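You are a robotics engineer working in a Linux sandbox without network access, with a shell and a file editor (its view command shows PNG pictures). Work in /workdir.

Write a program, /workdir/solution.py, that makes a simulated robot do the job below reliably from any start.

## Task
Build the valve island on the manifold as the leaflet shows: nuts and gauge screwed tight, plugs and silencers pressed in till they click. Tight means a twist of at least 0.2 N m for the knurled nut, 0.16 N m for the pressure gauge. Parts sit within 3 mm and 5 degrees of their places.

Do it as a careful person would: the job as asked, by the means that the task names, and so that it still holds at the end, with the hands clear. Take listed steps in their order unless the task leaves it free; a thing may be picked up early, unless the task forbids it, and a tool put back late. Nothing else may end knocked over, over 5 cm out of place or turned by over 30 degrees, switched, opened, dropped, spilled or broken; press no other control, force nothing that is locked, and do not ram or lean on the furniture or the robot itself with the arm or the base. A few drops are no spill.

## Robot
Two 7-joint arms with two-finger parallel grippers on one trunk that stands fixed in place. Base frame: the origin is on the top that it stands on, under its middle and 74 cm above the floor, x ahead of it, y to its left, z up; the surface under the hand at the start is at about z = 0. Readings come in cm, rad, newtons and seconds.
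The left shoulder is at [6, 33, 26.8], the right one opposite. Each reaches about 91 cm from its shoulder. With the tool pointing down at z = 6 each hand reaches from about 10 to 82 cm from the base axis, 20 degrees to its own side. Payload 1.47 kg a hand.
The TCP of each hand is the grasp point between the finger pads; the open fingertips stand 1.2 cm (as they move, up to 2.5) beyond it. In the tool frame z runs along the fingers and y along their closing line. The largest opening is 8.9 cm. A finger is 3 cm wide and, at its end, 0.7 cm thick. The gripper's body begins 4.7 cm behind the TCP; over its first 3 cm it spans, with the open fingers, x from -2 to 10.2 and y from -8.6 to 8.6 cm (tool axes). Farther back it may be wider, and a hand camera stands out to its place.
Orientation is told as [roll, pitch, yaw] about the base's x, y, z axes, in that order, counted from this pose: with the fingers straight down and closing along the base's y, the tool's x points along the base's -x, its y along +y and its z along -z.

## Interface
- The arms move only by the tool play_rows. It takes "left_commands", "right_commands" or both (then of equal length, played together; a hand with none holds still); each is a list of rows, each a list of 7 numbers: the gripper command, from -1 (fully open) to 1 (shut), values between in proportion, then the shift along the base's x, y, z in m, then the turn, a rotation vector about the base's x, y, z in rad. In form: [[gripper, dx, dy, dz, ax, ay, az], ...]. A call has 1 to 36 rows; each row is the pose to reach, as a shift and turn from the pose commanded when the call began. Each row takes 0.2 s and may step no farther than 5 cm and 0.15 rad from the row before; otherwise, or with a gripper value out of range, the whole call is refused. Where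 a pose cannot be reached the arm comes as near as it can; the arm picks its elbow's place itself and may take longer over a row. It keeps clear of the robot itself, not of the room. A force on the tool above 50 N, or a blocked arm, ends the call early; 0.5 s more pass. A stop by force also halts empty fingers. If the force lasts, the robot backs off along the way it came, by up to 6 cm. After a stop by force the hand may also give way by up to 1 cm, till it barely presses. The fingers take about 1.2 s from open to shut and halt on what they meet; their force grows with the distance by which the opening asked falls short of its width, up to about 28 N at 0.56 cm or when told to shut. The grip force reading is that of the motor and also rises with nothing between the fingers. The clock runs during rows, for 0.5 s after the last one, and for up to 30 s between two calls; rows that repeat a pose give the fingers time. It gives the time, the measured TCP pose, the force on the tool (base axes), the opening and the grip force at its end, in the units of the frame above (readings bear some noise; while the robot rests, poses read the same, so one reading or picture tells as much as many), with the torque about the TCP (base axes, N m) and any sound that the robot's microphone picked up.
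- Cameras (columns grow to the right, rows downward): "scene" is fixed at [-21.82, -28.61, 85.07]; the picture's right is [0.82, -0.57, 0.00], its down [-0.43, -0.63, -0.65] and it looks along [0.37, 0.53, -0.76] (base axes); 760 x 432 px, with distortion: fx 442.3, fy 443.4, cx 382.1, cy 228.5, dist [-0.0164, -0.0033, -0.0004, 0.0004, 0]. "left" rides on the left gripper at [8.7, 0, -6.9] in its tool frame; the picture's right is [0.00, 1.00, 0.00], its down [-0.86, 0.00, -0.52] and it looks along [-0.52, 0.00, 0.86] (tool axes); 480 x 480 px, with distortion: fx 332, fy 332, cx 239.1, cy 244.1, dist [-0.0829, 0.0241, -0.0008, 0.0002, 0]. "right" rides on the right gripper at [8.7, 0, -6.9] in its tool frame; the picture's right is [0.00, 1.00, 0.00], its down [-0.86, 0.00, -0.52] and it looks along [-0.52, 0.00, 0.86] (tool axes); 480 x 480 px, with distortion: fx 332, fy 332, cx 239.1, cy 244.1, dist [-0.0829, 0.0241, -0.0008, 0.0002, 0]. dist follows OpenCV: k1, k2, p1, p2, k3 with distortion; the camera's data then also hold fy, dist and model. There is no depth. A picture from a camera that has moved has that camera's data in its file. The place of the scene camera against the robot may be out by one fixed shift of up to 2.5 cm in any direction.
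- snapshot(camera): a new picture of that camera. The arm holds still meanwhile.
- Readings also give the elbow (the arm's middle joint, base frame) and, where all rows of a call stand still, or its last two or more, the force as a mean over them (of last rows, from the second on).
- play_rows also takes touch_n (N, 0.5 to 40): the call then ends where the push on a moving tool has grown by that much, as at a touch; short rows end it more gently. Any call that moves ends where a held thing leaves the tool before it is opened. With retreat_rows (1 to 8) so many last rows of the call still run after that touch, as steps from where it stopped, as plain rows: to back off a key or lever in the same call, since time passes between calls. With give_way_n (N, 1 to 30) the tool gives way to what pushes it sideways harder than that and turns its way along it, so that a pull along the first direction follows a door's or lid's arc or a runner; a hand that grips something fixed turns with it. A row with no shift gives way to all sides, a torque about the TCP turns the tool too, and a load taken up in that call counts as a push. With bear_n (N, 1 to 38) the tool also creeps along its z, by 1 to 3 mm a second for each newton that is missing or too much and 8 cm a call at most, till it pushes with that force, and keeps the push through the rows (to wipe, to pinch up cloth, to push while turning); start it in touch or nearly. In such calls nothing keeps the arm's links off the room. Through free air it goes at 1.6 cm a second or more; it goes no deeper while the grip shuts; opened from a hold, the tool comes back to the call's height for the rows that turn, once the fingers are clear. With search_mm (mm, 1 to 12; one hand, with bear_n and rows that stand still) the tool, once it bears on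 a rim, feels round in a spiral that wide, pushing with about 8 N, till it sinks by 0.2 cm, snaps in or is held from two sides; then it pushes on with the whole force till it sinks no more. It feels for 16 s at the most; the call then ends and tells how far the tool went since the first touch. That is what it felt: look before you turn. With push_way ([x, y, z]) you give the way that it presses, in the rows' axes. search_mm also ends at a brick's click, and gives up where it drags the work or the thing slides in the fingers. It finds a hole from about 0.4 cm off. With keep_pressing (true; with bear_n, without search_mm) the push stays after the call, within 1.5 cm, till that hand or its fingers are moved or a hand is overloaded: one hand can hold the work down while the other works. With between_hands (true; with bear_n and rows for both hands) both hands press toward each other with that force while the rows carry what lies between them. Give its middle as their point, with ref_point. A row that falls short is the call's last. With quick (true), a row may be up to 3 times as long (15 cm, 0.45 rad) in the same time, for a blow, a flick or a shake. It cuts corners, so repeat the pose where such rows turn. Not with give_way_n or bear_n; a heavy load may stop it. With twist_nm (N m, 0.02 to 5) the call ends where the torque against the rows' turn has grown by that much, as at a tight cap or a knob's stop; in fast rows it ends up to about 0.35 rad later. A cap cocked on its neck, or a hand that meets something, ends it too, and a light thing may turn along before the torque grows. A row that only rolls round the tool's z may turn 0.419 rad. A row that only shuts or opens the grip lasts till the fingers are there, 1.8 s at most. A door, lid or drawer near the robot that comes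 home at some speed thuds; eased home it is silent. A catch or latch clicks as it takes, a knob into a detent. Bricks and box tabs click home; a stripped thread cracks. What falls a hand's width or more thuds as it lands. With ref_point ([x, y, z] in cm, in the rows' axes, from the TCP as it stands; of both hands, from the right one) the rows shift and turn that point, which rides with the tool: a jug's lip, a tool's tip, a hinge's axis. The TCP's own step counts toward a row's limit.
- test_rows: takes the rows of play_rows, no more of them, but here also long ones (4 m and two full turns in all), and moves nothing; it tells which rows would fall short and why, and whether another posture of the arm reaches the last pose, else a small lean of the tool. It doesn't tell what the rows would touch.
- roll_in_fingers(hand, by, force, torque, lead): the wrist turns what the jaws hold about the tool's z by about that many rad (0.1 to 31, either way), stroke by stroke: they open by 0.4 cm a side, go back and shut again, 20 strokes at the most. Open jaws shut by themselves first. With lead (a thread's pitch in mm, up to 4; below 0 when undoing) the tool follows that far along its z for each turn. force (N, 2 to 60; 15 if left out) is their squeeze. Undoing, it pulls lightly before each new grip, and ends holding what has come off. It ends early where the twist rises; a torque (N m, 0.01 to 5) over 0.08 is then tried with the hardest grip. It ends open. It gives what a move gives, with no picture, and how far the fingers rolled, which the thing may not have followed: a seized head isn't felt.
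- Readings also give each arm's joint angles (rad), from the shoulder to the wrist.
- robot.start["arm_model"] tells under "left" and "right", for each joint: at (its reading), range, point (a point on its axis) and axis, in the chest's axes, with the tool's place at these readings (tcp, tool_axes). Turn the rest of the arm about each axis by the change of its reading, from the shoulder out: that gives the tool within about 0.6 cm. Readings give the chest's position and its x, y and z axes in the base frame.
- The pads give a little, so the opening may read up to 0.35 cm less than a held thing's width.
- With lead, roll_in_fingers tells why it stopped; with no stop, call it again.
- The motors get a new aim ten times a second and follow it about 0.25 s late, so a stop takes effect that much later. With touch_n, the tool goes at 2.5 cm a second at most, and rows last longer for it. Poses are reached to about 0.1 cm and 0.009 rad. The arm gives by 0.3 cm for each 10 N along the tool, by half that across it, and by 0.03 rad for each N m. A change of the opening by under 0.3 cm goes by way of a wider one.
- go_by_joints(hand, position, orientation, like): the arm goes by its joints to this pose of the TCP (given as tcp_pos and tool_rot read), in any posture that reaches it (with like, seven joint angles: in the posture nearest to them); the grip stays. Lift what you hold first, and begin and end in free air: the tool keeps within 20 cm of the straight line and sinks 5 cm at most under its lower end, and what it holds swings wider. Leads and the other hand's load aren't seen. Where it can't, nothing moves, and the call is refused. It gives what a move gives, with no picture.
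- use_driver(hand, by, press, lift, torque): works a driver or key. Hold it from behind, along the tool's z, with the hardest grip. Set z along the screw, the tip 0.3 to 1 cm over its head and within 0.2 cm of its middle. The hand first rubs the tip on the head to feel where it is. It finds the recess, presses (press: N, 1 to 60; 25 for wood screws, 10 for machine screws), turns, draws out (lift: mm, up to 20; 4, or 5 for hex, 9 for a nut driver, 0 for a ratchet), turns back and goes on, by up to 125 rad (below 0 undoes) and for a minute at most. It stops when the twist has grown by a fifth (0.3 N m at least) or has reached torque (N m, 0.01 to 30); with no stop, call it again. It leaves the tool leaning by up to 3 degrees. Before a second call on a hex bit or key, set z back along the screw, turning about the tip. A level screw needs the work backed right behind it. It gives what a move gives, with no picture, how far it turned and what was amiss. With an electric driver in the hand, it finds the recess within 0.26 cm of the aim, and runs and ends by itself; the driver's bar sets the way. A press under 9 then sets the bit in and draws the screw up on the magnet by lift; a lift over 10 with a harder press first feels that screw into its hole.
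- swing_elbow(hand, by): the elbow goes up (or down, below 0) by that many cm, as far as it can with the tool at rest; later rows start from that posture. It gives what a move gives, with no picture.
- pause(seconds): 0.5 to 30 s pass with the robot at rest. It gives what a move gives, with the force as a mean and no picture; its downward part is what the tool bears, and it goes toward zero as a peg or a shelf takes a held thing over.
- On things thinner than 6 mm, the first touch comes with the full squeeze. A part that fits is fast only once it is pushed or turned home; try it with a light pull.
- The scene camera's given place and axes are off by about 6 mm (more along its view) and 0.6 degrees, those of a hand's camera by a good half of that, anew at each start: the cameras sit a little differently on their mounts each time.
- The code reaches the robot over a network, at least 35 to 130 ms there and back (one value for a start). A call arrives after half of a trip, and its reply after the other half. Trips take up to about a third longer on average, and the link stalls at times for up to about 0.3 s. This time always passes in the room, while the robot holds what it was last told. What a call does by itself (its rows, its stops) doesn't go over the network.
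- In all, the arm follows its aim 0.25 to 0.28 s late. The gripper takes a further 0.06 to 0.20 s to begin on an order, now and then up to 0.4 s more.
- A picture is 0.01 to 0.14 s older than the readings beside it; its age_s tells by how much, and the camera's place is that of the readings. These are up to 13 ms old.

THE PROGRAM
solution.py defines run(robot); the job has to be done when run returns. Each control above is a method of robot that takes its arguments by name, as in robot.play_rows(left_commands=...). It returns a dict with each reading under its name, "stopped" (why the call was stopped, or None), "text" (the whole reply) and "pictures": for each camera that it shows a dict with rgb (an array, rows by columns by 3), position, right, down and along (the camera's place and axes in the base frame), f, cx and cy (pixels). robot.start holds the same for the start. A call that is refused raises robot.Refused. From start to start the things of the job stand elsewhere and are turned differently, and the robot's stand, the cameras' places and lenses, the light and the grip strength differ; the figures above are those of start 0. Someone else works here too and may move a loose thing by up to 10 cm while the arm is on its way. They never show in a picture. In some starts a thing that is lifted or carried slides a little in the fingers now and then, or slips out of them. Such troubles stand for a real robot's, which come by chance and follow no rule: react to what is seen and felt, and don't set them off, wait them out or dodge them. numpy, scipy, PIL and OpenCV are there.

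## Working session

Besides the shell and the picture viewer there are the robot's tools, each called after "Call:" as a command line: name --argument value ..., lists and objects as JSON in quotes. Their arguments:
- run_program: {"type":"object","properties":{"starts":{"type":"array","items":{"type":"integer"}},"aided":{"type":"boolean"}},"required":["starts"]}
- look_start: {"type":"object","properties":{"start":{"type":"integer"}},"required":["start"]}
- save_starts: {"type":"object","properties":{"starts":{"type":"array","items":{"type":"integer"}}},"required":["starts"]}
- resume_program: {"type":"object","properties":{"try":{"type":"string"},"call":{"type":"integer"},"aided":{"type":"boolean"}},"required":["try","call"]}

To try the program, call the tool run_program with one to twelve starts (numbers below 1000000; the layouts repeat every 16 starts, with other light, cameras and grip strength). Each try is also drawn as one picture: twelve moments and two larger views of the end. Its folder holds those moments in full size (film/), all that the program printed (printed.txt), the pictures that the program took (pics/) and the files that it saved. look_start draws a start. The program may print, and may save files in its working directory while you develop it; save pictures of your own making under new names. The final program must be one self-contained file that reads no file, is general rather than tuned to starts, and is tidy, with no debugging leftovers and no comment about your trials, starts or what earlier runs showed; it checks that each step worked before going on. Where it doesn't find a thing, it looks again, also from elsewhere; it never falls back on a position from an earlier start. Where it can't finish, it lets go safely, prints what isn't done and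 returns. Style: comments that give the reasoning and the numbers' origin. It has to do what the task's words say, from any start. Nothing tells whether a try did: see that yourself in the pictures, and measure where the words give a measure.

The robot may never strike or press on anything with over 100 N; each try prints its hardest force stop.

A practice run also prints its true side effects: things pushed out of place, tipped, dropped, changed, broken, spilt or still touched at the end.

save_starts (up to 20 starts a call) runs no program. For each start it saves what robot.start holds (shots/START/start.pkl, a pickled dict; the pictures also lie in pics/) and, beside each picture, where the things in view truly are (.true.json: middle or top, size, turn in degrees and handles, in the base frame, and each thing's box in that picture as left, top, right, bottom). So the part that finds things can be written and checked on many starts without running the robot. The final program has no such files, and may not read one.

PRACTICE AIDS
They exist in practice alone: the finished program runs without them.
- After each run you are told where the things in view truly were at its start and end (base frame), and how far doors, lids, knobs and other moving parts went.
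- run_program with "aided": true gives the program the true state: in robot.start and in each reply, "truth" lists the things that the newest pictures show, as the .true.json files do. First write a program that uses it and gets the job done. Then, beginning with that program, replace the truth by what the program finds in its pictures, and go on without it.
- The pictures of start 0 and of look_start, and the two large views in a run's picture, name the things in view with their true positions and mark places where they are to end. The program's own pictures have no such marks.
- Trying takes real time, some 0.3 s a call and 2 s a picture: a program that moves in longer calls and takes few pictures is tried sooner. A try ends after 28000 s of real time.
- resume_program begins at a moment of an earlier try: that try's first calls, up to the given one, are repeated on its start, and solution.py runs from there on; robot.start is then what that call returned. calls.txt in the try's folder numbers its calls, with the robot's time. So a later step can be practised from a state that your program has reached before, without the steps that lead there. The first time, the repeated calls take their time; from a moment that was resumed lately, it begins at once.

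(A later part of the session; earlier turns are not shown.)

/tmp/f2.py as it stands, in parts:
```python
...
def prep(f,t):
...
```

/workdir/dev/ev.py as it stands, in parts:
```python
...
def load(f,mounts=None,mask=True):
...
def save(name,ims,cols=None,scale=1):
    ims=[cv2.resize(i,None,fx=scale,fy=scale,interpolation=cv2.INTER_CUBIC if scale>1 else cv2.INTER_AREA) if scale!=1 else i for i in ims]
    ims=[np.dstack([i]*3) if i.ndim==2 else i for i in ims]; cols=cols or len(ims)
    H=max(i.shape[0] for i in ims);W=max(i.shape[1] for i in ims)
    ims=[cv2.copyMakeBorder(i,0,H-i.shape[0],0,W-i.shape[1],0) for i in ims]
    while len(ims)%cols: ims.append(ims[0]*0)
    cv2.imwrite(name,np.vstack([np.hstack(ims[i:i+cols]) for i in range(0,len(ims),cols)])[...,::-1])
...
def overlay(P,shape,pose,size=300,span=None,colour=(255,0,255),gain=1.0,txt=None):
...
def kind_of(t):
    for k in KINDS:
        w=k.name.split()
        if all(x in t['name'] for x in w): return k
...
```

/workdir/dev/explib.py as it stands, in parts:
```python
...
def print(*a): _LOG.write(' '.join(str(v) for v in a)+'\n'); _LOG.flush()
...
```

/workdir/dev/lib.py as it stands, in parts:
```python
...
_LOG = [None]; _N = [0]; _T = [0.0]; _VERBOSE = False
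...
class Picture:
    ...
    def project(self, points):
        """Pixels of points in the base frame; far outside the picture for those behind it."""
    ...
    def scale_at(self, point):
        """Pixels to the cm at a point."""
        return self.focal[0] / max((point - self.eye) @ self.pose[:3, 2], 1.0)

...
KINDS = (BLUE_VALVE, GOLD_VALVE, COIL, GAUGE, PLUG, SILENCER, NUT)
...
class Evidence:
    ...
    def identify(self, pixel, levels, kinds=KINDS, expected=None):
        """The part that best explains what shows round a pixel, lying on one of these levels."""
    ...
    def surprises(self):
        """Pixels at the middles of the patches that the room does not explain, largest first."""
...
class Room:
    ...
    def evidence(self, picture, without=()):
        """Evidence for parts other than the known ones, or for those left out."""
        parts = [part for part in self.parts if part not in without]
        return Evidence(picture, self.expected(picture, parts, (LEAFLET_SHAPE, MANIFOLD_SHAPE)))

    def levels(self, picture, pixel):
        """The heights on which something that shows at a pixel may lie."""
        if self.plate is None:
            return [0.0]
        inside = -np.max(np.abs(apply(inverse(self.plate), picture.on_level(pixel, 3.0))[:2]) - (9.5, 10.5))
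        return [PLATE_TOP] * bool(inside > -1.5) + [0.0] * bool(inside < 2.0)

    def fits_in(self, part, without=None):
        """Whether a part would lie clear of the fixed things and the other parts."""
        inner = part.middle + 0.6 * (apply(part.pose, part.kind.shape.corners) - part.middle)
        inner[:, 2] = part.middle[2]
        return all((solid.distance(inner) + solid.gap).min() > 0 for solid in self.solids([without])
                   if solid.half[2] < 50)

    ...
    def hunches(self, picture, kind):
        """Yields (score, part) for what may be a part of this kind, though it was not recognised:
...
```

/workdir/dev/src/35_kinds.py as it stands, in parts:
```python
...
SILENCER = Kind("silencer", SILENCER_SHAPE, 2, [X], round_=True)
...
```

```bash
cd /workdir; cat /tmp/k4.out; cat > /tmp/h1.py <<'E'
import sys; sys.path.insert(0,'/workdir/dev'); sys.argv=sys.argv[:1]; sys.path.insert(0,'/tmp')
from ev import *
import f2
cases=[('025_start101','nut',535,700),('025_start101','silencer',1626,1800),('025_start109','gold valve',323,480),('025_start111','nut',690,850),('025_start111','nut',1791,1950),('025_start98','plug',882,1050)]
for d,name,t0,t1 in cases:
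    d='/workdir/runs/'+d; k=next(k for k in KINDS if k.name==name); print('==',d[-12:],name,t0)
    for f in sorted(glob.glob(d+'/p[0-9]*.pkl')):
        D=pickle.load(open(f,'rb'))
        if not t0<=D['time']<=t1: continue
        R,P=f2.prep(f,None)
        tr=[t for t in P.truth if kind_of(t) is k and t['tilt']>=3]
        H=list(R.hunches(P,k))
        print(os.path.basename(f),'%.0f'%D['time'],[(np.round(t['centre'],1).tolist(),t['tilt']) for t in tr],'|',[('%.1f'%s,np.round(p.middle,1).tolist()) for s,p in H])
E
export OMP_NUM_THREADS=1 OPENBLAS_NUM_THREADS=1; time python /tmp/h1.py
```

```text
== 025_start101 nut 535
p048_look.pkl 544 [([24.1, 5.9, 0.8], 180)] | [('12.0', [45.4, 3.4, 0.8]), ('13.8', [24.3, 5.9, 0.8])]
p049_hover.pkl 560 [([24.1, 5.9, 0.8], 180)] | [('18.8', [24.0, 5.8, 0.8]), ('9.3', [48.1, 4.6, 0.8])]
p050_grip.pkl 572 [([24.1, 5.9, 0.8], 180)] | []
p051_hover.pkl 602 [([37.6, 58.3, 1.2], 90)] | [('5.8', [37.6, 58.3, 1.3])]
p052_look.pkl 605 [([37.6, 58.3, 1.2], 90)] | [('10.7', [37.5, 58.5, 1.3]), ('5.3', [60.3, 45.7, 1.2])]
p053_over.pkl 608 [([37.6, 58.3, 1.2], 90)] | [('15.1', [44.5, 3.2, 0.8]), ('8.1', [43.0, 15.6, 1.3]), ('7.5', [15.3, 43.2, 1.2])]
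p054_over.pkl 612 [([37.6, 58.3, 1.2], 90)] | [('3.8', [37.7, 58.1, 1.3]), ('8.3', [50.9, 39.1, 1.2])]
p055_over.pkl 616 [([37.6, 58.3, 1.2], 90)] | [('14.9', [44.6, 3.7, 0.8]), ('7.4', [-5.8, -16.4, 0.8]), ('18.6', [22.3, -17.1, 0.8]), ('9.0', [48.6, 43.4, 1.2]), ('6.4', [43.4, 16.0, 1.3]), ('7.9', [7.2, 43.0, 1.2])]
p056_over.pkl 622 [([37.6, 58.3, 1.2], 90)] | [('11.8', [44.2, 3.9, 0.8]), ('9.1', [33.3, -24.5, 1.3]), ('9.1', [19.9, 9.7, 1.2]), ('8.5', [19.6, -27.0, 1.2])]
p057_over.pkl 626 [([37.6, 58.3, 1.2], 90)] | [('5.1', [33.8, -23.7, 1.3]), ('6.6', [19.5, -30.6, 1.2]), ('6.0', [49.3, -17.8, 1.2])]
p058_look.pkl 630 [([37.6, 58.3, 1.2], 90)] | []
p059_over.pkl 634 [([37.6, 58.3, 1.2], 90)] | [('9.5', [23.3, -16.8, 1.2]), ('8.8', [60.3, -21.5, 1.2]), ('3.0', [34.1, -24.0, 1.3])]
p060_over.pkl 638 [([37.6, 58.3, 1.2], 90)] | []
p061_over.pkl 641 [([37.6, 58.3, 1.2], 90)] | [('14.8', [45.7, 4.4, 0.8]), ('16.8', [22.7, -16.5, 0.8]), ('7.0', [44.2, 17.3, 1.3]), ('7.9', [-5.8, -28.2, 0.8]), ('10.3', [34.7, -24.4, 1.3])]
p062_over.pkl 650 [([37.6, 58.3, 1.2], 90)] | [('15.6', [44.6, 3.7, 0.8]), ('8.9', [-5.7, -15.6, 0.8]), ('19.6', [22.3, -17.1, 0.8]), ('9.0', [48.3, 43.7, 1.2]), ('6.6', [43.4, 16.0, 1.3]), ('7.4', [7.1, 43.1, 1.2])]
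p063_over.pkl 655 [([37.6, 58.3, 1.2], 90)] | [('10.5', [43.8, 14.6, 1.3]), ('5.7', [37.7, 58.2, 1.3]), ('7.8', [-5.0, 41.3, 1.2])]
p064_over.pkl 661 [([37.6, 58.3, 1.2], 90)] | [('9.2', [-5.5, -20.6, 1.2]), ('16.8', [45.1, 3.6, 0.8]), ('19.1', [22.5, -17.0, 0.8]), ('10.3', [44.0, 16.0, 1.3]), ('12.7', [34.3, -25.4, 1.3])]
p065_over.pkl 664 [([37.6, 58.3, 1.2], 90)] | [('12.0', [44.8, 3.3, 0.8]), ('15.9', [22.0, -17.0, 0.8]), ('12.6', [33.4, -25.3, 1.3]), ('8.3', [56.5, 41.7, 1.2]), ('7.4', [18.8, 26.2, 1.2])]
p066_over.pkl 668 [([37.6, 58.3, 1.2], 90)] | [('11.5', [43.0, 14.9, 1.3]), ('8.9', [18.6, 68.7, 1.2]), ('8.1', [18.3, 27.5, 1.2]), ('7.3', [37.4, 58.1, 1.3])]
p067_over.pkl 673 [([37.6, 58.3, 1.2], 90)] | [('12.2', [44.6, 3.8, 0.8]), ('6.9', [-5.8, -24.9, 0.8]), ('15.4', [22.2, -16.6, 0.8]), ('11.2', [34.0, -24.6, 1.3]), ('9.1', [50.1, 22.2, 1.2]), ('7.6', [8.6, 22.2, 1.2])]
p068_over.pkl 681 [([37.6, 58.3, 1.2], 90)] | [('8.9', [24.1, -17.4, 3.2]), ('3.8', [33.4, -23.8, 1.3]), ('6.6', [67.4, -7.3, 1.2])]
p069_over.pkl 684 [([37.6, 58.3, 1.2], 90)] | [('12.4', [45.0, 4.2, 0.8]), ('10.3', [23.3, -16.8, 1.2]), ('4.7', [34.2, -24.3, 1.3]), ('7.1', [23.9, 11.2, 1.2])]
p070_over.pkl 686 [([37.6, 58.3, 1.2], 90)] | [('10.3', [23.2, -16.8, 1.2]), ('4.8', [33.9, -24.4, 1.3]), ('8.4', [19.9, 9.2, 1.2])]
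p071_over.pkl 689 [([37.6, 58.3, 1.2], 90)] | [('7.2', [57.7, -37.9, 1.2])]
p072_hover.pkl 696 [([37.6, 58.3, 1.2], 90)] | []
p073_look.pkl 700 [([37.6, 58.3, 1.2], 90)] | []
== 025_start101 silencer 1626
p180_look.pkl 1632 [([35.2, -39.8, 0.8], 90)] | [('11.2', [35.0, -39.8, 0.8])]
p181_look.pkl 1646 [([35.2, -39.8, 0.8], 90)] | [('12.3', [35.1, -39.8, 0.8])]
p182_look.pkl 1653 [([35.2, -39.8, 0.8], 90)] | [('8.4', [35.1, -38.8, 2.2])]
p183_look.pkl 1659 [([35.2, -39.8, 0.8], 90)] | [('8.6', [34.9, -40.0, 0.8])]
p184_over.pkl 1662 [([35.2, -39.8, 0.8], 90)] | [('13.5', [44.1, 3.3, 2.2]), ('6.8', [15.3, -16.5, 0.8])]
p185_over.pkl 1667 [([35.2, -39.8, 0.8], 90)] | [('4.6', [53.4, -19.4, 0.8])]
p186_over.pkl 1670 [] | [('13.0', [44.1, 3.0, 2.2]), ('7.9', [24.5, -30.1, 0.8]), ('10.3', [42.8, 16.1, 2.2]), ('3.9', [20.8, -15.3, 2.2])]
p187_over.pkl 1676 [] | [('18.0', [44.1, 4.0, 2.2]), ('12.6', [42.9, 16.1, 2.2])]
p188_over.pkl 1680 [] | []
p189_over.pkl 1685 [] | [('14.9', [43.9, 3.8, 2.2]), ('11.4', [21.4, -15.5, 2.2]), ('10.7', [42.8, 16.2, 2.2])]
p190_over.pkl 1689 [] | [('18.9', [44.0, 3.7, 2.2]), ('14.0', [42.9, 16.1, 2.2])]
p191_over.pkl 1692 [] | [('10.0', [37.4, 58.2, 2.2])]
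p192_hover.pkl 1698 [] | []
p193_look.pkl 1700 [] | [('8.1', [38.0, 58.2, 2.2])]
p194_over.pkl 1704 [] | [('19.2', [44.3, 2.3, 0.8]), ('12.6', [21.4, -15.2, 2.2]), ('4.3', [21.4, 36.9, 0.8]), ('7.5', [43.0, 16.1, 2.2])]
p195_over.pkl 1708 [] | [('12.0', [43.8, 3.3, 2.2]), ('17.2', [42.9, 15.9, 2.2]), ('5.1', [31.6, 78.4, 0.8])]
p196_over.pkl 1711 [] | [('17.6', [44.1, 4.7, 2.2]), ('7.3', [-6.2, -27.9, 0.8]), ('9.7', [22.0, -15.9, 2.2]), ('6.5', [48.0, 13.7, 0.8]), ('10.4', [34.9, -39.7, 0.8]), ('5.5', [14.0, 27.4, 0.8])]
p197_look.pkl 1730 [] | [('12.1', [35.1, -39.8, 0.8])]
p198_look.pkl 1737 [] | [('8.6', [35.1, -38.8, 2.2])]
p199_look.pkl 1744 [] | [('8.4', [35.4, -40.0, 0.8])]
p200_over.pkl 1746 [] | [('16.5', [44.1, 4.1, 2.2]), ('10.4', [34.9, -39.9, 0.8])]
p201_look.pkl 1763 [] | []
p202_look.pkl 1767 [] | [('11.8', [35.4, -39.7, 0.8])]
p203_look.pkl 1771 [] | [('8.8', [35.0, -38.7, 2.2])]
p204_over.pkl 1774 [] | [('15.3', [44.2, 4.5, 2.2]), ('8.6', [21.2, -15.5, 2.2]), ('7.1', [-4.9, -30.8, 0.8]), ('9.8', [43.2, 16.2, 2.2]), ('8.3', [35.1, -37.6, 2.2]), ('3.3', [-3.6, -4.5, 0.8])]
p205_look.pkl 1792 [] | []
p206_look.pkl 1796 [] | [('9.4', [35.5, -39.9, 0.8])]
== 025_start109 gold valve 323
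p031_look.pkl 326 [([54.1, 20.6, 4.4], 42)] | []
p032_look.pkl 329 [([54.1, 20.6, 4.4], 42)] | [('87.4', [54.3, 18.4, 1.7])]
p033_look.pkl 334 [([54.1, 20.6, 4.4], 42)] | [('53.2', [52.1, 21.5, 1.7])]
p034_over.pkl 337 [([54.1, 20.6, 4.4], 42)] | [('54.4', [53.9, 20.3, 1.7])]
p035_over.pkl 340 [([54.1, 20.6, 4.4], 42)] | []
p036_over.pkl 344 [([54.1, 20.6, 4.4], 42)] | [('37.5', [53.7, 21.1, 1.7])]
p037_over.pkl 350 [([54.1, 20.6, 4.4], 42)] | [('64.9', [51.5, 21.4, 1.7])]
p038_over.pkl 353 [([54.1, 20.6, 4.4], 42)] | []
p039_over.pkl 356 [([54.1, 20.6, 4.4], 42)] | [('39.5', [53.8, 21.6, 1.7])]
p040_over.pkl 360 [([54.1, 20.6, 4.4], 42)] | []
p041_over.pkl 365 [([54.1, 20.6, 4.4], 42)] | []
p042_over.pkl 367 [([54.1, 20.6, 4.4], 42)] | []
p043_over.pkl 376 [([54.1, 20.6, 4.4], 42)] | [('35.6', [53.6, 21.1, 1.7])]
p044_over.pkl 381 [([54.1, 20.6, 4.4], 42)] | []
p045_over.pkl 386 [([54.1, 20.6, 4.4], 42)] | []
p046_over.pkl 390 [([54.1, 20.6, 4.4], 42)] | [('45.8', [51.9, 21.3, 1.7])]
p047_over.pkl 394 [([54.1, 20.6, 4.4], 42)] | [('54.8', [54.3, 20.0, 1.7])]
p048_over.pkl 398 [([54.1, 20.6, 4.4], 42)] | [('41.8', [53.4, 21.9, 1.7])]
p049_over.pkl 405 [([54.1, 20.6, 4.4], 42)] | []
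p050_over.pkl 408 [([54.1, 20.6, 4.4], 42)] | []
p051_over.pkl 411 [([54.1, 20.6, 4.4], 42)] | []
p052_over.pkl 415 [([54.1, 20.6, 4.4], 42)] | []
p053_over.pkl 418 [([54.1, 20.6, 4.4], 42)] | []
p054_over.pkl 428 [([54.1, 20.6, 4.4], 42)] | [('41.8', [54.2, 20.8, 1.7])]
p055_over.pkl 432 [([54.1, 20.6, 4.4], 42)] | [('42.9', [51.0, 19.6, 1.7])]
p056_over.pkl 435 [([54.1, 20.6, 4.4], 42)] | []
p057_over.pkl 438 [([54.1, 20.6, 4.4], 42)] | [('41.3', [53.3, 20.5, 1.7])]
p058_hover.pkl 448 [([54.1, 20.6, 4.4], 42)] | [('48.7', [50.9, 20.9, 1.7])]
p059_look.pkl 457 [([54.1, 20.6, 4.4], 42)] | [('67.6', [53.9, 19.8, 1.7])]
p060_over.pkl 460 [([54.1, 20.6, 4.4], 42)] | [('48.6', [53.9, 21.1, 1.7])]
p061_over.pkl 462 [([54.1, 20.6, 4.4], 42)] | []
p062_over.pkl 465 [([54.1, 20.6, 4.4], 42)] | [('41.7', [54.0, 22.0, 1.7])]
p063_over.pkl 472 [([54.1, 20.6, 4.4], 42)] | []
p064_over.pkl 478 [([54.1, 20.6, 4.4], 42)] | []
p065_over.pkl 480 [([54.1, 20.6, 4.4], 42)] | []
== 025_start111 nut 690
p061_look.pkl 692 [([24.5, -42.8, 1.1], 33)] | [('15.7', [43.4, -40.0, 1.2]), ('4.3', [4.6, -56.4, 1.3]), ('14.2', [41.1, -41.3, 3.2])]
p062_look.pkl 697 [([24.5, -42.8, 1.1], 33)] | [('16.1', [16.8, -40.6, 0.8]), ('6.0', [5.2, -56.5, 1.3]), ('10.7', [45.6, -67.5, 1.3]), ('10.6', [24.9, -42.1, 0.8])]
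p063_look.pkl 703 [([24.5, -42.8, 1.1], 33)] | [('9.1', [42.1, -41.4, 1.2]), ('14.0', [16.3, -40.8, 0.8]), ('13.4', [25.2, -42.7, 2.8]), ('11.8', [44.4, -67.7, 1.3])]
p064_hover.pkl 709 [([24.5, -42.8, 1.1], 33)] | [('16.1', [16.1, -40.1, 0.8]), ('5.8', [24.7, -41.6, 0.8]), ('9.0', [17.9, 16.7, 1.3])]
p065_look.pkl 713 [([24.5, -42.8, 1.1], 33)] | [('14.4', [16.4, -40.6, 0.8]), ('12.9', [42.8, -39.6, 1.2]), ('23.1', [24.8, -42.1, 0.8])]
p066_look.pkl 716 [([24.5, -42.8, 1.1], 33)] | [('9.2', [16.7, -41.0, 0.8]), ('33.9', [24.7, -42.5, 0.8])]
p067_look.pkl 722 [([24.5, -42.8, 1.1], 33)] | [('15.4', [24.5, -42.4, 0.8]), ('9.5', [17.0, -41.4, 1.2])]
p068_over.pkl 726 [([24.5, -42.8, 1.1], 33)] | [('12.8', [42.3, -45.0, 1.2]), ('12.5', [11.7, -13.7, 1.2])]
p069_over.pkl 731 [] | [('6.5', [42.0, -40.9, 1.2]), ('12.9', [38.5, -13.2, 1.2]), ('11.5', [7.5, -44.1, 1.2]), ('10.8', [41.8, -41.7, 1.2])]
p070_over.pkl 735 [] | [('12.9', [-3.0, -12.3, 1.2]), ('13.2', [37.4, -28.9, 1.2])]
p071_over.pkl 742 [] | []
p072_over.pkl 744 [] | []
p073_over.pkl 749 [] | []
p074_over.pkl 750 [] | []
p075_over.pkl 754 [] | []
p076_over.pkl 759 [([24.5, -42.8, 1.1], 33)] | [('16.9', [17.1, -40.9, 0.8]), ('10.7', [24.8, -42.3, 0.8])]
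p077_hover.pkl 765 [([24.5, -42.8, 1.1], 33)] | [('15.5', [16.1, -40.1, 0.8]), ('5.3', [24.8, -41.6, 0.8]), ('9.8', [15.8, 12.6, 1.2])]
p078_look.pkl 768 [([24.5, -42.8, 1.1], 33)] | [('13.8', [42.7, -40.3, 1.2]), ('11.8', [16.7, -40.1, 1.3]), ('9.1', [4.2, -56.8, 1.3]), ('13.3', [41.5, -42.0, 3.2]), ('18.0', [24.6, -42.2, 0.8]), ('7.6', [-1.8, -39.5, 1.2])]
p079_hover.pkl 772 [([24.5, -42.8, 1.1], 33)] | [('4.9', [16.6, -40.3, 0.8])]
p080_look.pkl 775 [([24.5, -42.8, 1.1], 33)] | [('16.6', [43.1, -40.0, 1.2]), ('15.3', [16.6, -40.7, 0.8]), ('8.2', [4.7, -56.8, 1.3]), ('13.0', [41.7, -42.0, 3.2]), ('16.4', [24.7, -42.2, 0.8]), ('8.4', [17.0, -15.7, 1.2])]
p081_hover.pkl 779 [([24.5, -42.8, 1.1], 33)] | [('15.4', [15.9, -39.5, 0.8]), ('9.4', [16.4, 13.0, 1.3])]
p082_look.pkl 784 [([24.5, -42.8, 1.1], 33)] | [('5.8', [16.5, -40.9, 0.8]), ('40.2', [24.6, -42.5, 0.8])]
p083_hover.pkl 790 [([24.5, -42.8, 1.1], 33)] | [('16.1', [16.1, -40.0, 0.8]), ('5.6', [24.8, -41.6, 0.8]), ('7.9', [16.7, 10.8, 1.3])]
p084_look.pkl 795 [([24.5, -42.8, 1.1], 33)] | [('8.1', [41.8, -40.6, 1.2]), ('13.6', [24.6, -42.4, 0.8]), ('12.3', [16.6, -41.0, 1.3]), ('9.3', [4.0, -57.5, 1.3]), ('8.4', [11.6, -66.2, 1.2])]
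p085_hover.pkl 799 [([24.5, -42.8, 1.1], 33)] | [('15.3', [16.2, -40.1, 0.8]), ('5.8', [24.8, -41.6, 0.8]), ('8.8', [18.6, 13.6, 1.3])]
p086_look.pkl 803 [([24.5, -42.8, 1.1], 33)] | [('13.7', [42.7, -40.4, 1.2]), ('12.1', [16.8, -40.1, 1.3]), ('9.3', [4.0, -56.8, 1.3]), ('13.5', [41.4, -42.1, 3.2]), ('16.4', [24.5, -42.3, 0.8]), ('8.1', [-1.8, -39.4, 1.2])]
p087_hover.pkl 806 [([24.5, -42.8, 1.1], 33)] | [('8.0', [16.5, -40.2, 1.3])]
p088_look.pkl 810 [([24.5, -42.8, 1.1], 33)] | [('14.8', [16.5, -40.8, 0.8]), ('21.3', [43.1, -41.3, 1.3])]
p089_look.pkl 818 [([24.5, -42.8, 1.1], 33)] | [('6.2', [16.9, -40.4, 0.8]), ('39.8', [24.6, -42.5, 0.8]), ('12.9', [41.8, -41.1, 1.2]), ('4.9', [41.3, -40.5, 1.2])]
p090_hover.pkl 824 [([24.5, -42.8, 1.1], 33)] | [('15.6', [16.2, -40.1, 0.8]), ('6.1', [24.7, -41.7, 0.8]), ('8.5', [15.6, 11.0, 1.3])]
p091_look.pkl 828 [([24.5, -42.8, 1.1], 33)] | [('6.0', [42.6, -41.3, 1.2]), ('13.4', [24.7, -42.3, 0.8]), ('11.6', [16.7, -41.0, 1.3]), ('9.0', [4.1, -57.8, 1.3]), ('12.2', [41.4, -40.9, 1.2]), ('8.4', [11.8, -66.0, 1.2])]
p092_hover.pkl 833 [([24.5, -42.8, 1.1], 33)] | [('13.5', [16.3, -40.1, 0.8]), ('5.1', [24.8, -41.5, 0.8]), ('9.4', [15.9, 12.3, 1.3])]
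p093_look.pkl 836 [([24.5, -42.8, 1.1], 33)] | [('13.4', [42.7, -40.4, 1.2]), ('12.3', [16.7, -40.1, 1.3]), ('9.6', [4.0, -56.9, 1.3]), ('13.9', [41.4, -42.0, 3.2]), ('17.4', [24.5, -42.3, 0.8]), ('7.8', [-1.9, -39.5, 1.2])]
p094_hover.pkl 840 [([24.5, -42.8, 1.1], 33)] | [('4.7', [18.1, -42.8, 2.8])]
p095_look.pkl 843 [([24.5, -42.8, 1.1], 33)] | [('15.9', [16.6, -40.8, 0.8]), ('6.2', [44.0, -41.4, 1.2]), ('14.7', [24.8, -42.2, 0.8])]
p096_over.pkl 848 [([24.5, -42.8, 1.1], 33)] | [('12.4', [41.5, -41.8, 1.2]), ('13.7', [24.6, -42.4, 0.8]), ('12.1', [44.0, -68.1, 1.3]), ('11.8', [14.7, -42.1, 1.2]), ('11.4', [31.1, -1.9, 1.2]), ('5.1', [5.0, -57.2, 0.8])]
== 025_start111 nut 1791
p274_look.pkl 1794 [([24.5, -42.8, 1.1], 33), ([73.6, -71.2, 1.1], 58)] | [('9.5', [41.9, -40.5, 1.2]), ('12.6', [16.5, -40.4, 0.8]), ('12.9', [44.1, -68.2, 1.3]), ('13.4', [41.2, -40.8, 1.2]), ('15.8', [24.5, -42.5, 0.8])]
p275_look.pkl 1797 [([24.5, -42.8, 1.1], 33), ([73.6, -71.2, 1.1], 58)] | [('13.1', [16.5, -40.8, 0.8]), ('8.5', [42.5, -41.0, 1.2]), ('16.0', [25.1, -42.4, 2.8]), ('11.9', [41.4, -40.9, 1.2])]
p276_look.pkl 1803 [([24.5, -42.8, 1.1], 33), ([73.6, -71.2, 1.1], 58)] | [('15.8', [16.2, -40.5, 0.8]), ('11.7', [41.9, -39.8, 1.2]), ('8.5', [4.3, -56.0, 1.3]), ('8.4', [25.3, -42.9, 2.8]), ('8.6', [41.2, -40.2, 1.3])]
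p277_over.pkl 1806 [([73.6, -71.2, 1.1], 58)] | []
p278_over.pkl 1809 [([73.6, -71.2, 1.1], 58)] | [('11.3', [41.9, -41.4, 1.2])]
p279_over.pkl 1812 [([73.6, -71.2, 1.1], 58)] | []
p280_over.pkl 1817 [([73.6, -71.2, 1.1], 58)] | []
p281_over.pkl 1819 [([73.6, -71.2, 1.1], 58)] | []
p282_over.pkl 1823 [([73.6, -71.2, 1.1], 58)] | []
p283_over.pkl 1824 [([73.6, -71.2, 1.1], 58)] | []
p284_over.pkl 1828 [([73.6, -71.2, 1.1], 58)] | []
p285_over.pkl 1834 [([24.5, -42.8, 1.1], 33), ([73.6, -71.2, 1.1], 58)] | [('17.0', [17.2, -40.9, 0.8]), ('12.1', [24.8, -42.5, 0.8])]
p286_over.pkl 1846 [([24.5, -42.8, 1.1], 33), ([73.6, -71.2, 1.1], 58)] | [('9.4', [41.7, -41.0, 1.2]), ('12.4', [44.7, -68.3, 1.3])]
p287_over.pkl 1849 [([24.5, -42.8, 1.1], 33), ([73.6, -71.2, 1.1], 58)] | [('14.8', [42.7, -40.1, 1.2]), ('15.3', [16.6, -40.7, 0.8]), ('10.8', [44.7, -67.1, 1.3]), ('9.4', [24.8, -41.9, 0.8]), ('11.3', [41.5, -41.6, 3.3])]
p288_over.pkl 1854 [([24.5, -42.8, 1.1], 33), ([73.6, -71.2, 1.1], 58)] | [('13.5', [17.1, -40.7, 0.8])]
p289_over.pkl 1857 [([24.5, -42.8, 1.1], 33), ([73.6, -71.2, 1.1], 58)] | [('11.0', [41.7, -41.7, 1.2]), ('16.4', [16.8, -40.5, 1.3]), ('12.0', [44.0, -68.3, 1.3])]
p290_over.pkl 1860 [([24.5, -42.8, 1.1], 33), ([73.6, -71.2, 1.1], 58)] | [('12.3', [42.1, -40.1, 1.2]), ('9.5', [24.7, -42.0, 0.8]), ('8.2', [42.2, -41.2, 1.2]), ('2.2', [44.1, -66.9, 1.3])]
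p291_over.pkl 1863 [([24.5, -42.8, 1.1], 33), ([73.6, -71.2, 1.1], 58)] | [('12.0', [41.9, -41.4, 1.2])]
p292_over.pkl 1872 [([73.6, -71.2, 1.1], 58)] | []
p293_over.pkl 1875 [([73.6, -71.2, 1.1], 58)] | []
p294_over.pkl 1878 [([73.6, -71.2, 1.1], 58)] | []
p295_over.pkl 1880 [([73.6, -71.2, 1.1], 58)] | []
p296_over.pkl 1883 [([73.6, -71.2, 1.1], 58)] | []
p297_over.pkl 1887 [([73.6, -71.2, 1.1], 58)] | []
p298_over.pkl 1892 [([73.6, -71.2, 1.1], 58)] | [('15.0', [41.4, -42.2, 1.2])]
p299_over.pkl 1895 [([73.6, -71.2, 1.1], 58)] | [('9.9', [42.0, -40.5, 1.2])]
p300_over.pkl 1898 [([73.6, -71.2, 1.1], 58)] | []
p301_over.pkl 1900 [([73.6, -71.2, 1.1], 58)] | [('14.0', [41.8, -41.5, 1.2]), ('10.9', [16.8, -40.5, 0.8])]
p302_over.pkl 1903 [([24.5, -42.8, 1.1], 33), ([73.6, -71.2, 1.1], 58)] | [('13.9', [42.7, -40.4, 1.2]), ('12.3', [24.7, -42.6, 2.8]), ('11.9', [44.5, -67.5, 1.3]), ('7.4', [42.0, -41.4, 1.2])]
p303_over.pkl 1908 [([73.6, -71.2, 1.1], 58)] | []
p304_over.pkl 1914 [([73.6, -71.2, 1.1], 58)] | []
p305_over.pkl 1917 [([73.6, -71.2, 1.1], 58)] | []
p306_over.pkl 1925 [([73.6, -71.2, 1.1], 58)] | []
p307_over.pkl 1928 [([73.6, -71.2, 1.1], 58)] | []
p308_over.pkl 1931 [([73.6, -71.2, 1.1], 58)] | []
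p309_over.pkl 1934 [([24.5, -42.8, 1.1], 33), ([73.6, -71.2, 1.1], 58)] | [('14.8', [41.8, -41.4, 1.2])]
p310_over.pkl 1945 [([24.5, -42.8, 1.1], 33), ([73.6, -71.2, 1.1], 58)] | [('11.5', [41.3, -41.6, 1.2]), ('14.2', [24.4, -42.5, 0.8])]
p311_over.pkl 1947 [([24.5, -42.8, 1.1], 33), ([73.6, -71.2, 1.1], 58)] | [('11.6', [42.0, -40.0, 1.2]), ('7.4', [41.9, -41.6, 1.2])]
== /025_start98 plug 882
p072_look.pkl 884 [([41.9, -48.4, 1.8], 90), ([13.3, -47.2, 1.1], 36), ([47.0, -40.3, 1.4], 71)] | [('16.6', [53.2, -51.5, 1.6]), ('21.4', [47.4, -40.7, 1.6]), ('23.4', [42.0, -48.3, 1.7])]
p073_look.pkl 887 [([41.9, -48.4, 1.8], 90), ([13.3, -47.2, 1.1], 36), ([47.0, -40.3, 1.4], 71)] | [('23.1', [53.4, -51.5, 1.6]), ('21.3', [13.8, -46.5, 1.6]), ('20.1', [47.1, -40.4, 1.6]), ('19.3', [41.8, -48.6, 1.7])]
p074_look.pkl 891 [([41.9, -48.4, 1.8], 90), ([13.3, -47.2, 1.1], 36), ([47.0, -40.3, 1.4], 71)] | [('34.7', [53.3, -52.2, 1.6]), ('20.4', [48.0, -40.2, 1.6])]
p075_look.pkl 895 [([41.9, -48.4, 1.8], 90), ([13.3, -47.2, 1.1], 36), ([47.0, -40.3, 1.4], 71)] | [('23.4', [53.1, -51.4, 1.6]), ('23.0', [47.9, -41.0, 1.6]), ('29.4', [41.9, -48.3, 1.7])]
p076_look.pkl 899 [([41.9, -48.4, 1.8], 90), ([13.3, -47.2, 1.1], 36), ([47.0, -40.3, 1.4], 71)] | [('18.4', [53.2, -51.3, 1.6]), ('24.3', [41.9, -48.4, 1.7]), ('20.7', [47.4, -40.9, 1.6])]
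p077_over.pkl 902 [([41.9, -48.4, 1.8], 90), ([13.3, -47.2, 1.1], 36), ([47.0, -40.3, 1.4], 71)] | [('26.2', [47.2, -39.8, 1.6]), ('18.7', [12.5, -47.1, 1.6]), ('17.4', [41.8, -48.5, 1.6])]
p078_hover.pkl 908 [([41.9, -48.4, 1.8], 90), ([13.3, -47.2, 1.1], 36), ([47.0, -40.3, 1.4], 71)] | [('22.5', [41.9, -48.5, 1.6]), ('20.1', [47.1, -40.8, 1.6])]
p079_look.pkl 910 [([41.9, -48.4, 1.8], 90), ([13.3, -47.2, 1.1], 36), ([47.0, -40.3, 1.4], 71)] | [('29.0', [42.1, -48.4, 1.7]), ('16.2', [47.2, -40.6, 1.6])]
p080_look.pkl 918 [([41.9, -48.4, 1.8], 90), ([13.3, -47.2, 1.1], 36), ([47.0, -40.3, 1.4], 71)] | [('23.2', [47.7, -40.5, 1.6]), ('26.2', [41.7, -48.4, 1.7])]
p081_look.pkl 922 [([41.9, -48.4, 1.8], 90), ([13.3, -47.2, 1.1], 36), ([47.0, -40.3, 1.4], 71)] | [('19.4', [53.4, -51.2, 1.6]), ('23.4', [47.9, -41.0, 1.6]), ('25.4', [41.9, -48.4, 1.7])]
p082_over.pkl 929 [([41.9, -48.4, 1.8], 90), ([13.3, -47.2, 1.1], 36), ([47.0, -40.3, 1.4], 71)] | [('21.8', [47.3, -40.5, 1.6]), ('13.4', [49.8, -48.4, 1.6]), ('12.6', [6.2, -48.7, 1.6]), ('7.2', [54.0, -51.1, 1.6])]
p083_hover.pkl 940 [([41.9, -48.4, 1.8], 90), ([13.3, -47.2, 1.1], 36), ([47.0, -40.3, 1.4], 71)] | [('23.4', [41.9, -48.5, 1.7]), ('14.0', [46.6, 20.3, 1.6]), ('11.5', [47.2, -41.1, 1.6]), ('15.9', [41.1, -16.9, 1.6]), ('18.8', [34.8, -3.4, 1.6]), ('13.8', [36.2, -7.1, 1.6])]
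p084_look.pkl 944 [([41.9, -48.4, 1.8], 90), ([13.3, -47.2, 1.1], 36), ([47.0, -40.3, 1.4], 71)] | [('24.1', [42.0, -48.3, 1.7]), ('20.5', [47.6, -41.1, 1.6])]
p085_look.pkl 948 [([41.9, -48.4, 1.8], 90), ([13.3, -47.2, 1.1], 36), ([47.0, -40.3, 1.4], 71)] | [('25.5', [41.9, -48.4, 1.7]), ('16.9', [47.0, -40.6, 1.6])]
p086_look.pkl 955 [([41.9, -48.4, 1.8], 90), ([13.3, -47.2, 1.1], 36), ([47.0, -40.3, 1.4], 71)] | [('28.3', [53.2, -51.8, 1.6]), ('22.3', [47.7, -40.4, 1.6]), ('16.0', [41.9, -48.3, 1.7])]
p087_over.pkl 957 [([41.9, -48.4, 1.8], 90), ([13.3, -47.2, 1.1], 36), ([47.0, -40.3, 1.4], 71)] | [('20.0', [53.4, -51.4, 1.6]), ('23.3', [47.4, -40.4, 1.6])]
p088_hover.pkl 962 [([41.9, -48.4, 1.8], 90), ([13.3, -47.2, 1.1], 36), ([47.0, -40.3, 1.4], 71)] | [('31.5', [42.0, -48.5, 1.7]), ('13.8', [47.3, -40.5, 1.6])]
p089_look.pkl 966 [([41.9, -48.4, 1.8], 90), ([13.3, -47.2, 1.1], 36), ([47.0, -40.3, 1.4], 71)] | [('20.4', [47.9, -40.8, 1.6]), ('27.9', [41.9, -48.4, 1.7])]
p090_look.pkl 970 [([41.9, -48.4, 1.8], 90), ([13.3, -47.2, 1.1], 36), ([47.0, -40.3, 1.4], 71)] | [('24.4', [42.0, -48.4, 1.7]), ('20.4', [47.5, -40.9, 1.6])]
p091_look.pkl 973 [([41.9, -48.4, 1.8], 90), ([13.3, -47.2, 1.1], 36), ([47.0, -40.3, 1.4], 71)] | [('26.4', [42.0, -48.5, 1.7]), ('17.7', [47.0, -40.6, 1.6])]
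p092_over.pkl 976 [([41.9, -48.4, 1.8], 90), ([13.3, -47.2, 1.1], 36), ([47.0, -40.3, 1.4], 71)] | [('25.2', [13.2, -47.2, 1.2]), ('22.4', [41.8, -48.4, 1.7]), ('22.0', [47.2, -40.5, 1.6]), ('10.4', [53.5, -51.0, 1.6])]
p093_hover.pkl 985 [([41.9, -48.4, 1.8], 90), ([13.3, -47.2, 1.1], 36), ([47.0, -40.3, 1.4], 71)] | [('23.4', [42.1, -48.5, 1.7]), ('18.4', [47.3, -40.8, 1.6])]
p094_look.pkl 987 [([41.9, -48.4, 1.8], 90), ([13.3, -47.2, 1.1], 36), ([47.0, -40.3, 1.4], 71)] | [('34.6', [53.3, -52.2, 1.6]), ('23.0', [47.7, -40.5, 1.6])]
p095_look.pkl 991 [([41.9, -48.4, 1.8], 90), ([13.3, -47.2, 1.1], 36), ([47.0, -40.3, 1.4], 71)] | [('21.4', [47.9, -40.7, 1.6]), ('26.9', [41.9, -48.4, 1.7])]
p096_look.pkl 995 [([41.9, -48.4, 1.8], 90), ([13.3, -47.2, 1.1], 36), ([47.0, -40.3, 1.4], 71)] | [('23.1', [42.0, -48.4, 1.7]), ('20.5', [47.7, -40.8, 1.6])]
p097_over.pkl 997 [([41.9, -48.4, 1.8], 90), ([13.3, -47.2, 1.1], 36), ([47.0, -40.3, 1.4], 71)] | [('23.5', [42.0, -48.4, 1.7]), ('20.8', [47.9, -40.3, 1.6]), ('11.2', [13.2, -46.9, 1.6])]
p098_hover.pkl 1006 [([41.9, -48.4, 1.8], 90), ([13.3, -47.2, 1.1], 36), ([47.0, -40.3, 1.4], 71)] | [('23.3', [42.1, -48.4, 1.7]), ('16.6', [47.5, -40.8, 1.6])]
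p099_look.pkl 1009 [([41.9, -48.4, 1.8], 90), ([13.3, -47.2, 1.1], 36), ([47.0, -40.3, 1.4], 71)] | [('29.8', [42.0, -48.4, 1.7]), ('16.7', [47.3, -40.6, 1.6])]
p100_look.pkl 1012 [([41.9, -48.4, 1.8], 90), ([13.3, -47.2, 1.1], 36), ([47.0, -40.3, 1.4], 71)] | [('31.9', [53.3, -52.0, 1.6]), ('21.8', [47.7, -40.5, 1.6])]
p101_look.pkl 1015 [([41.9, -48.4, 1.8], 90), ([13.3, -47.2, 1.1], 36), ([47.0, -40.3, 1.4], 71)] | [('23.7', [47.6, -40.6, 1.6]), ('28.0', [42.0, -48.4, 1.7])]
p102_over.pkl 1017 [([41.9, -48.4, 1.8], 90), ([13.3, -47.2, 1.1], 36), ([47.0, -40.3, 1.4], 71)] | [('20.5', [53.5, -51.4, 1.6]), ('21.7', [47.3, -40.6, 1.6]), ('13.7', [41.6, -47.7, 1.6])]
p103_hover.pkl 1023 [([41.9, -48.4, 1.8], 90), ([13.3, -47.2, 1.1], 36), ([47.0, -40.3, 1.4], 71)] | [('28.9', [42.0, -48.4, 1.7]), ('17.9', [47.4, -40.6, 1.6])]
p104_look.pkl 1031 [([41.9, -48.4, 1.8], 90), ([13.3, -47.2, 1.1], 36), ([47.0, -40.3, 1.4], 71)] | [('23.9', [42.1, -48.5, 1.7]), ('21.0', [47.5, -41.0, 1.6])]
p105_look.pkl 1035 [([41.9, -48.4, 1.8], 90), ([13.3, -47.2, 1.1], 36), ([47.0, -40.3, 1.4], 71)] | [('24.8', [41.8, -48.4, 1.7]), ('17.2', [47.0, -40.6, 1.6])]
p106_look.pkl 1042 [([41.9, -48.4, 1.8], 90), ([13.3, -47.2, 1.1], 36), ([47.0, -40.3, 1.4], 71)] | [('20.3', [47.7, -40.0, 1.6])]
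p107_over.pkl 1045 [([41.9, -48.4, 1.8], 90), ([13.3, -47.2, 1.1], 36), ([47.0, -40.3, 1.4], 71)] | [('17.3', [13.4, -46.7, 1.6]), ('21.4', [41.8, -48.4, 1.7]), ('11.0', [19.0, -58.3, 1.2]), ('21.5', [47.3, -40.6, 1.6])]
real	2m9.519s
user	1m13.121s
sys	0m1.767s
```

```bash
cd /workdir; cat /tmp/k4.out; cat > /tmp/h2.py <<'E'
import sys; sys.path.insert(0,'/workdir/dev'); sys.argv=sys.argv[:1]; sys.path.insert(0,'/tmp')
from ev import *
import f2,io
d='/workdir/runs/025_start101'; ims=[]
for n in ('p180_look','p181_look','p197_look','p202_look'):
    R,P=f2.prep(d+'/'+n+'.pkl',None); pos=np.array([35.2,-39.8,0.8]); px=P.project(pos); ev=R.evidence(P)
    lib._LOG[0]=io.StringIO(); lib._VERBOSE=True
    S=[s for s in ev.surprises() if np.linalg.norm(s-px)*P.pixel_size<3]
    f=ev.identify(S[0],R.levels(P,S[0])) if S else None
    print(n,len(S),P.scale_at(pos),f and (f.kind.name,f.middle,f.sharpness,R.fits_in(f))); print(''.join(l[:190]+'\n' for l in lib._LOG[0].getvalue().split('\n')[:3]))
    H=[p for s,p in R.hunches(P,SILENCER) if np.linalg.norm(p.middle-pos)<2]
    if H: ims.append(overlay(P,SILENCER.shape,(f or H[0]).pose,span=50))
save('/tmp/a.png',ims)
E
export OMP_NUM_THREADS=1 OPENBLAS_NUM_THREADS=1; rm -f /tmp/a.png; python /tmp/h2.py; cat dev/src/35_kinds.py
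```

```text
70 34s leaf [ 22.11 -10.91] 0.01 sup ['0.58', '0.65'] [2, 2, 4, 1, 4, 2, 4] []
71 31s leaf [ 23.59 -10.1 ] 0.00 sup ['0.66', '0.82'] [2, 2, 4, 1, 4, 2, 4] ['extra gauge [ 16.21 -29.87   2.1 ] t90']
72 36s leaf [ 21.74 -10.34] 0.13 sup ['0.58', '0.71'] [2, 2, 4, 1, 4, 2, 4] []
73 37s leaf [24.48 -4.59] -0.02 sup ['0.47', '0.88'] [2, 2, 4, 1, 4, 2, 4] ['BAD coil as coil e[ 0.05  0.08 -0.02] dyaw 179 tilt 0/0']
74 30s leaf [24.68 -2.88] 0.11 sup ['0.62', '0.83'] [2, 2, 4, 1, 4, 2, 4] []
75 33s leaf [24.75 -0.97] 0.13 sup ['0.69', '0.94'] [2, 2, 4, 1, 4, 2, 4] []
76 26s leaf [23.49  2.56] -0.17 sup ['0.60', '0.90'] [2, 2, 4, 1, 4, 2, 4] []
78 27s leaf [23.82  6.78] -0.17 sup ['0.51', '0.65'] [2, 2, 4, 1, 4, 2, 4] []
81 27s leaf [19.55 -3.72] 0.07 sup ['0.61', '0.93'] [2, 2, 4, 1, 4, 2, 4] []
82 24s leaf [22.82 -2.67] -0.01 sup ['0.55', '0.95'] [2, 2, 4, 1, 4, 2, 4] []

real	2m37.222s
user	3m44.981s
sys	0m2.850s
p180_look 1 12.940023732152042 ('silencer', array([ 35.16, -39.75,   0.8 ]), np.float64(2.0528511243401546), True)
   0.0       guess silencer [ 35.42 -41.97   0.8 ] yaw 96.7 tilt 90.0 total 11.50 mean 3.69 share 0.54 sup 0.84 merit 6791.05
   0.0       guess silencer [ 35.11 -38.03   0.  ] yaw -0.0 tilt 0.0 total 7.78 mean 2.52 share 1.00 sup 0.24 merit 1690.19
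   0.0       guess nut [ 36.08 -38.84   1.32] yaw 169.8 tilt 90.0 total 6.52 mean 2.02 share 0.83 sup 0.33 merit 2070.09

p181_look 1 19.61342426774286 ('silencer', array([ 35.19, -39.79,   0.8 ]), np.float64(4.775158183726264), True)
   0.0       guess silencer [ 35.47 -42.     0.8 ] yaw 97.3 tilt 90.0 total 12.78 mean 3.67 share 0.62 sup 0.85 merit 16295.78
   0.0       guess silencer [ 35.77 -39.45   0.  ] yaw -0.5 tilt 0.0 total 7.48 mean 2.22 share 1.00 sup 0.21 merit 3271.94


p197_look 1 19.62593590148615 ('silencer', array([ 35.16, -39.83,   0.8 ]), np.float64(4.6915939637966755), True)
   0.0       guess silencer [ 35.44 -42.04   0.8 ] yaw 97.1 tilt 90.0 total 12.78 mean 3.69 share 0.62 sup 0.80 merit 15378.41
   0.0       guess silencer [ 35.76 -39.51   0.  ] yaw 0.5 tilt 0.0 total 7.19 mean 2.18 share 1.00 sup 0.20 merit 2947.48


p202_look 1 16.667068551002213 ('silencer', array([ 35.25, -39.77,   0.8 ]), np.float64(3.3857559040301686), True)
   0.0       guess silencer [ 35.67 -41.96   0.8 ] yaw 100.9 tilt 90.0 total 12.27 mean 3.57 share 0.61 sup 0.56 merit 7843.80
   0.0       guess silencer [ 36.03 -38.98   0.  ] yaw -0.2 tilt 0.0 total 5.95 mean 1.64 share 1.00 sup 0.27 merit 2664.54


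# --------------------------------------------------------------------------------------
# The parts
# --------------------------------------------------------------------------------------
def leaning(angle):
    """Which way is down, in its own frame, for a part that has tipped toward its x."""
    return math.sin(angle) * X - math.cos(angle) * Z


class Kind:
    """A kind of part: its looks, and the ways in which it can lie (upright first, then on end)."""

    def __init__(self, name, shape, count, downs, round_=False, contrast=1.0):
        self.name, self.shape, self.count, self.round = name, shape, count, round_
        self.contrast = contrast  # how well its colours stand out, as against the other kinds'
        self.rests = [self.lying(down) for down in [-Z] + downs]
        self.stages = self.rests[:2]  # how it is set down on its way to being upright
        self.guesses = [turn(Z, self.yaws(rest, 24)) @ rest for rest in self.rests]
        low, size = shape.corners.min(0), np.ptp(shape.corners, axis=0)
        counts = np.ceil(size / 1.8).astype(int)
        centres = low + (np.indices(counts).reshape(3, -1).T + 0.5) * size / counts
        self.balls = np.insert(centres, 3, 0.4 * np.linalg.norm(size / counts), axis=1)

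    def lying(self, down):
        """Its pose on the table with this direction of its own pointing down."""
        pose = turn_by(Rotation.align_vectors([-Z], [down])[0].as_rotvec())
        return shift((0, 0, -apply(pose, self.shape.corners)[:, 2].min())) @ pose

    def yaws(self, pose, count):
        """Turns about the vertical that make a difference to a part that lies like this."""
        return [0.0] if self.round and abs(pose[2, 2]) > 0.99 else np.arange(count) * math.tau / count

    def solid(self, pose, gap):
        corners = self.shape.corners
        return Solid.between(corners.min(0), corners.max(0), gap, pose, cylinder=self.round)


# An upside-down valve rests on its pin, and on its front edge or on one of its long edges.
VALVE_DOWNS = [X, Y, -Y, leaning(-3.03), unit((0, 0.43, 1)), unit((0, -0.43, 1))]
BLUE_VALVE, GOLD_VALVE = (Kind(f"{colour} valve", valve_shape(colour), 2, VALVE_DOWNS)
                          for colour in ("blue", "gold"))
COIL = Kind("coil", COIL_SHAPE, 4, [X, Y, -Y, -X, Z])
GAUGE = Kind("gauge", GAUGE_SHAPE, 1, [X, Z, leaning(0.92)], round_=True)
PLUG = Kind("plug", PLUG_SHAPE, 4, [X, Y, -Y, Z, -X, leaning(-0.63), leaning(0.75)])
SILENCER = Kind("silencer", SILENCER_SHAPE, 2, [X], round_=True)
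NUT = Kind("nut", NUT_SHAPE, 4, [X, Z, leaning(1.0)], round_=True, contrast=0.3)
# So near the table the hand can't give an upside-down nut a whole quarter turn. It is let go
# 15 degrees short of that, which is well past its tipping point at 61 degrees.
NUT.stages[1] = NUT.lying(leaning(1.83))
KINDS = (BLUE_VALVE, GOLD_VALVE, COIL, GAUGE, PLUG, SILENCER, NUT)


class Part:
    """A part where it was last seen or left."""

    def __init__(self, kind, pose, sharpness=0.0):
        self.kind, self.pose = kind, pose
        self.sharpness = sharpness  # pixels to the cm of the picture that the pose comes from
        self.fitted = False
        self.moves = 0  # how often it has been set down elsewhere
        self.in_the_way = False  # whether it has to be moved before the building goes on

    @property
    def middle(self):
        return apply(self.pose, self.kind.shape.middle)

    def solid(self):
        """A pose is good to about three pixels."""
        return self.kind.solid(self.pose, 0.15 if self.fitted else min(3 / max(self.sharpness, 1), 0.6))
```

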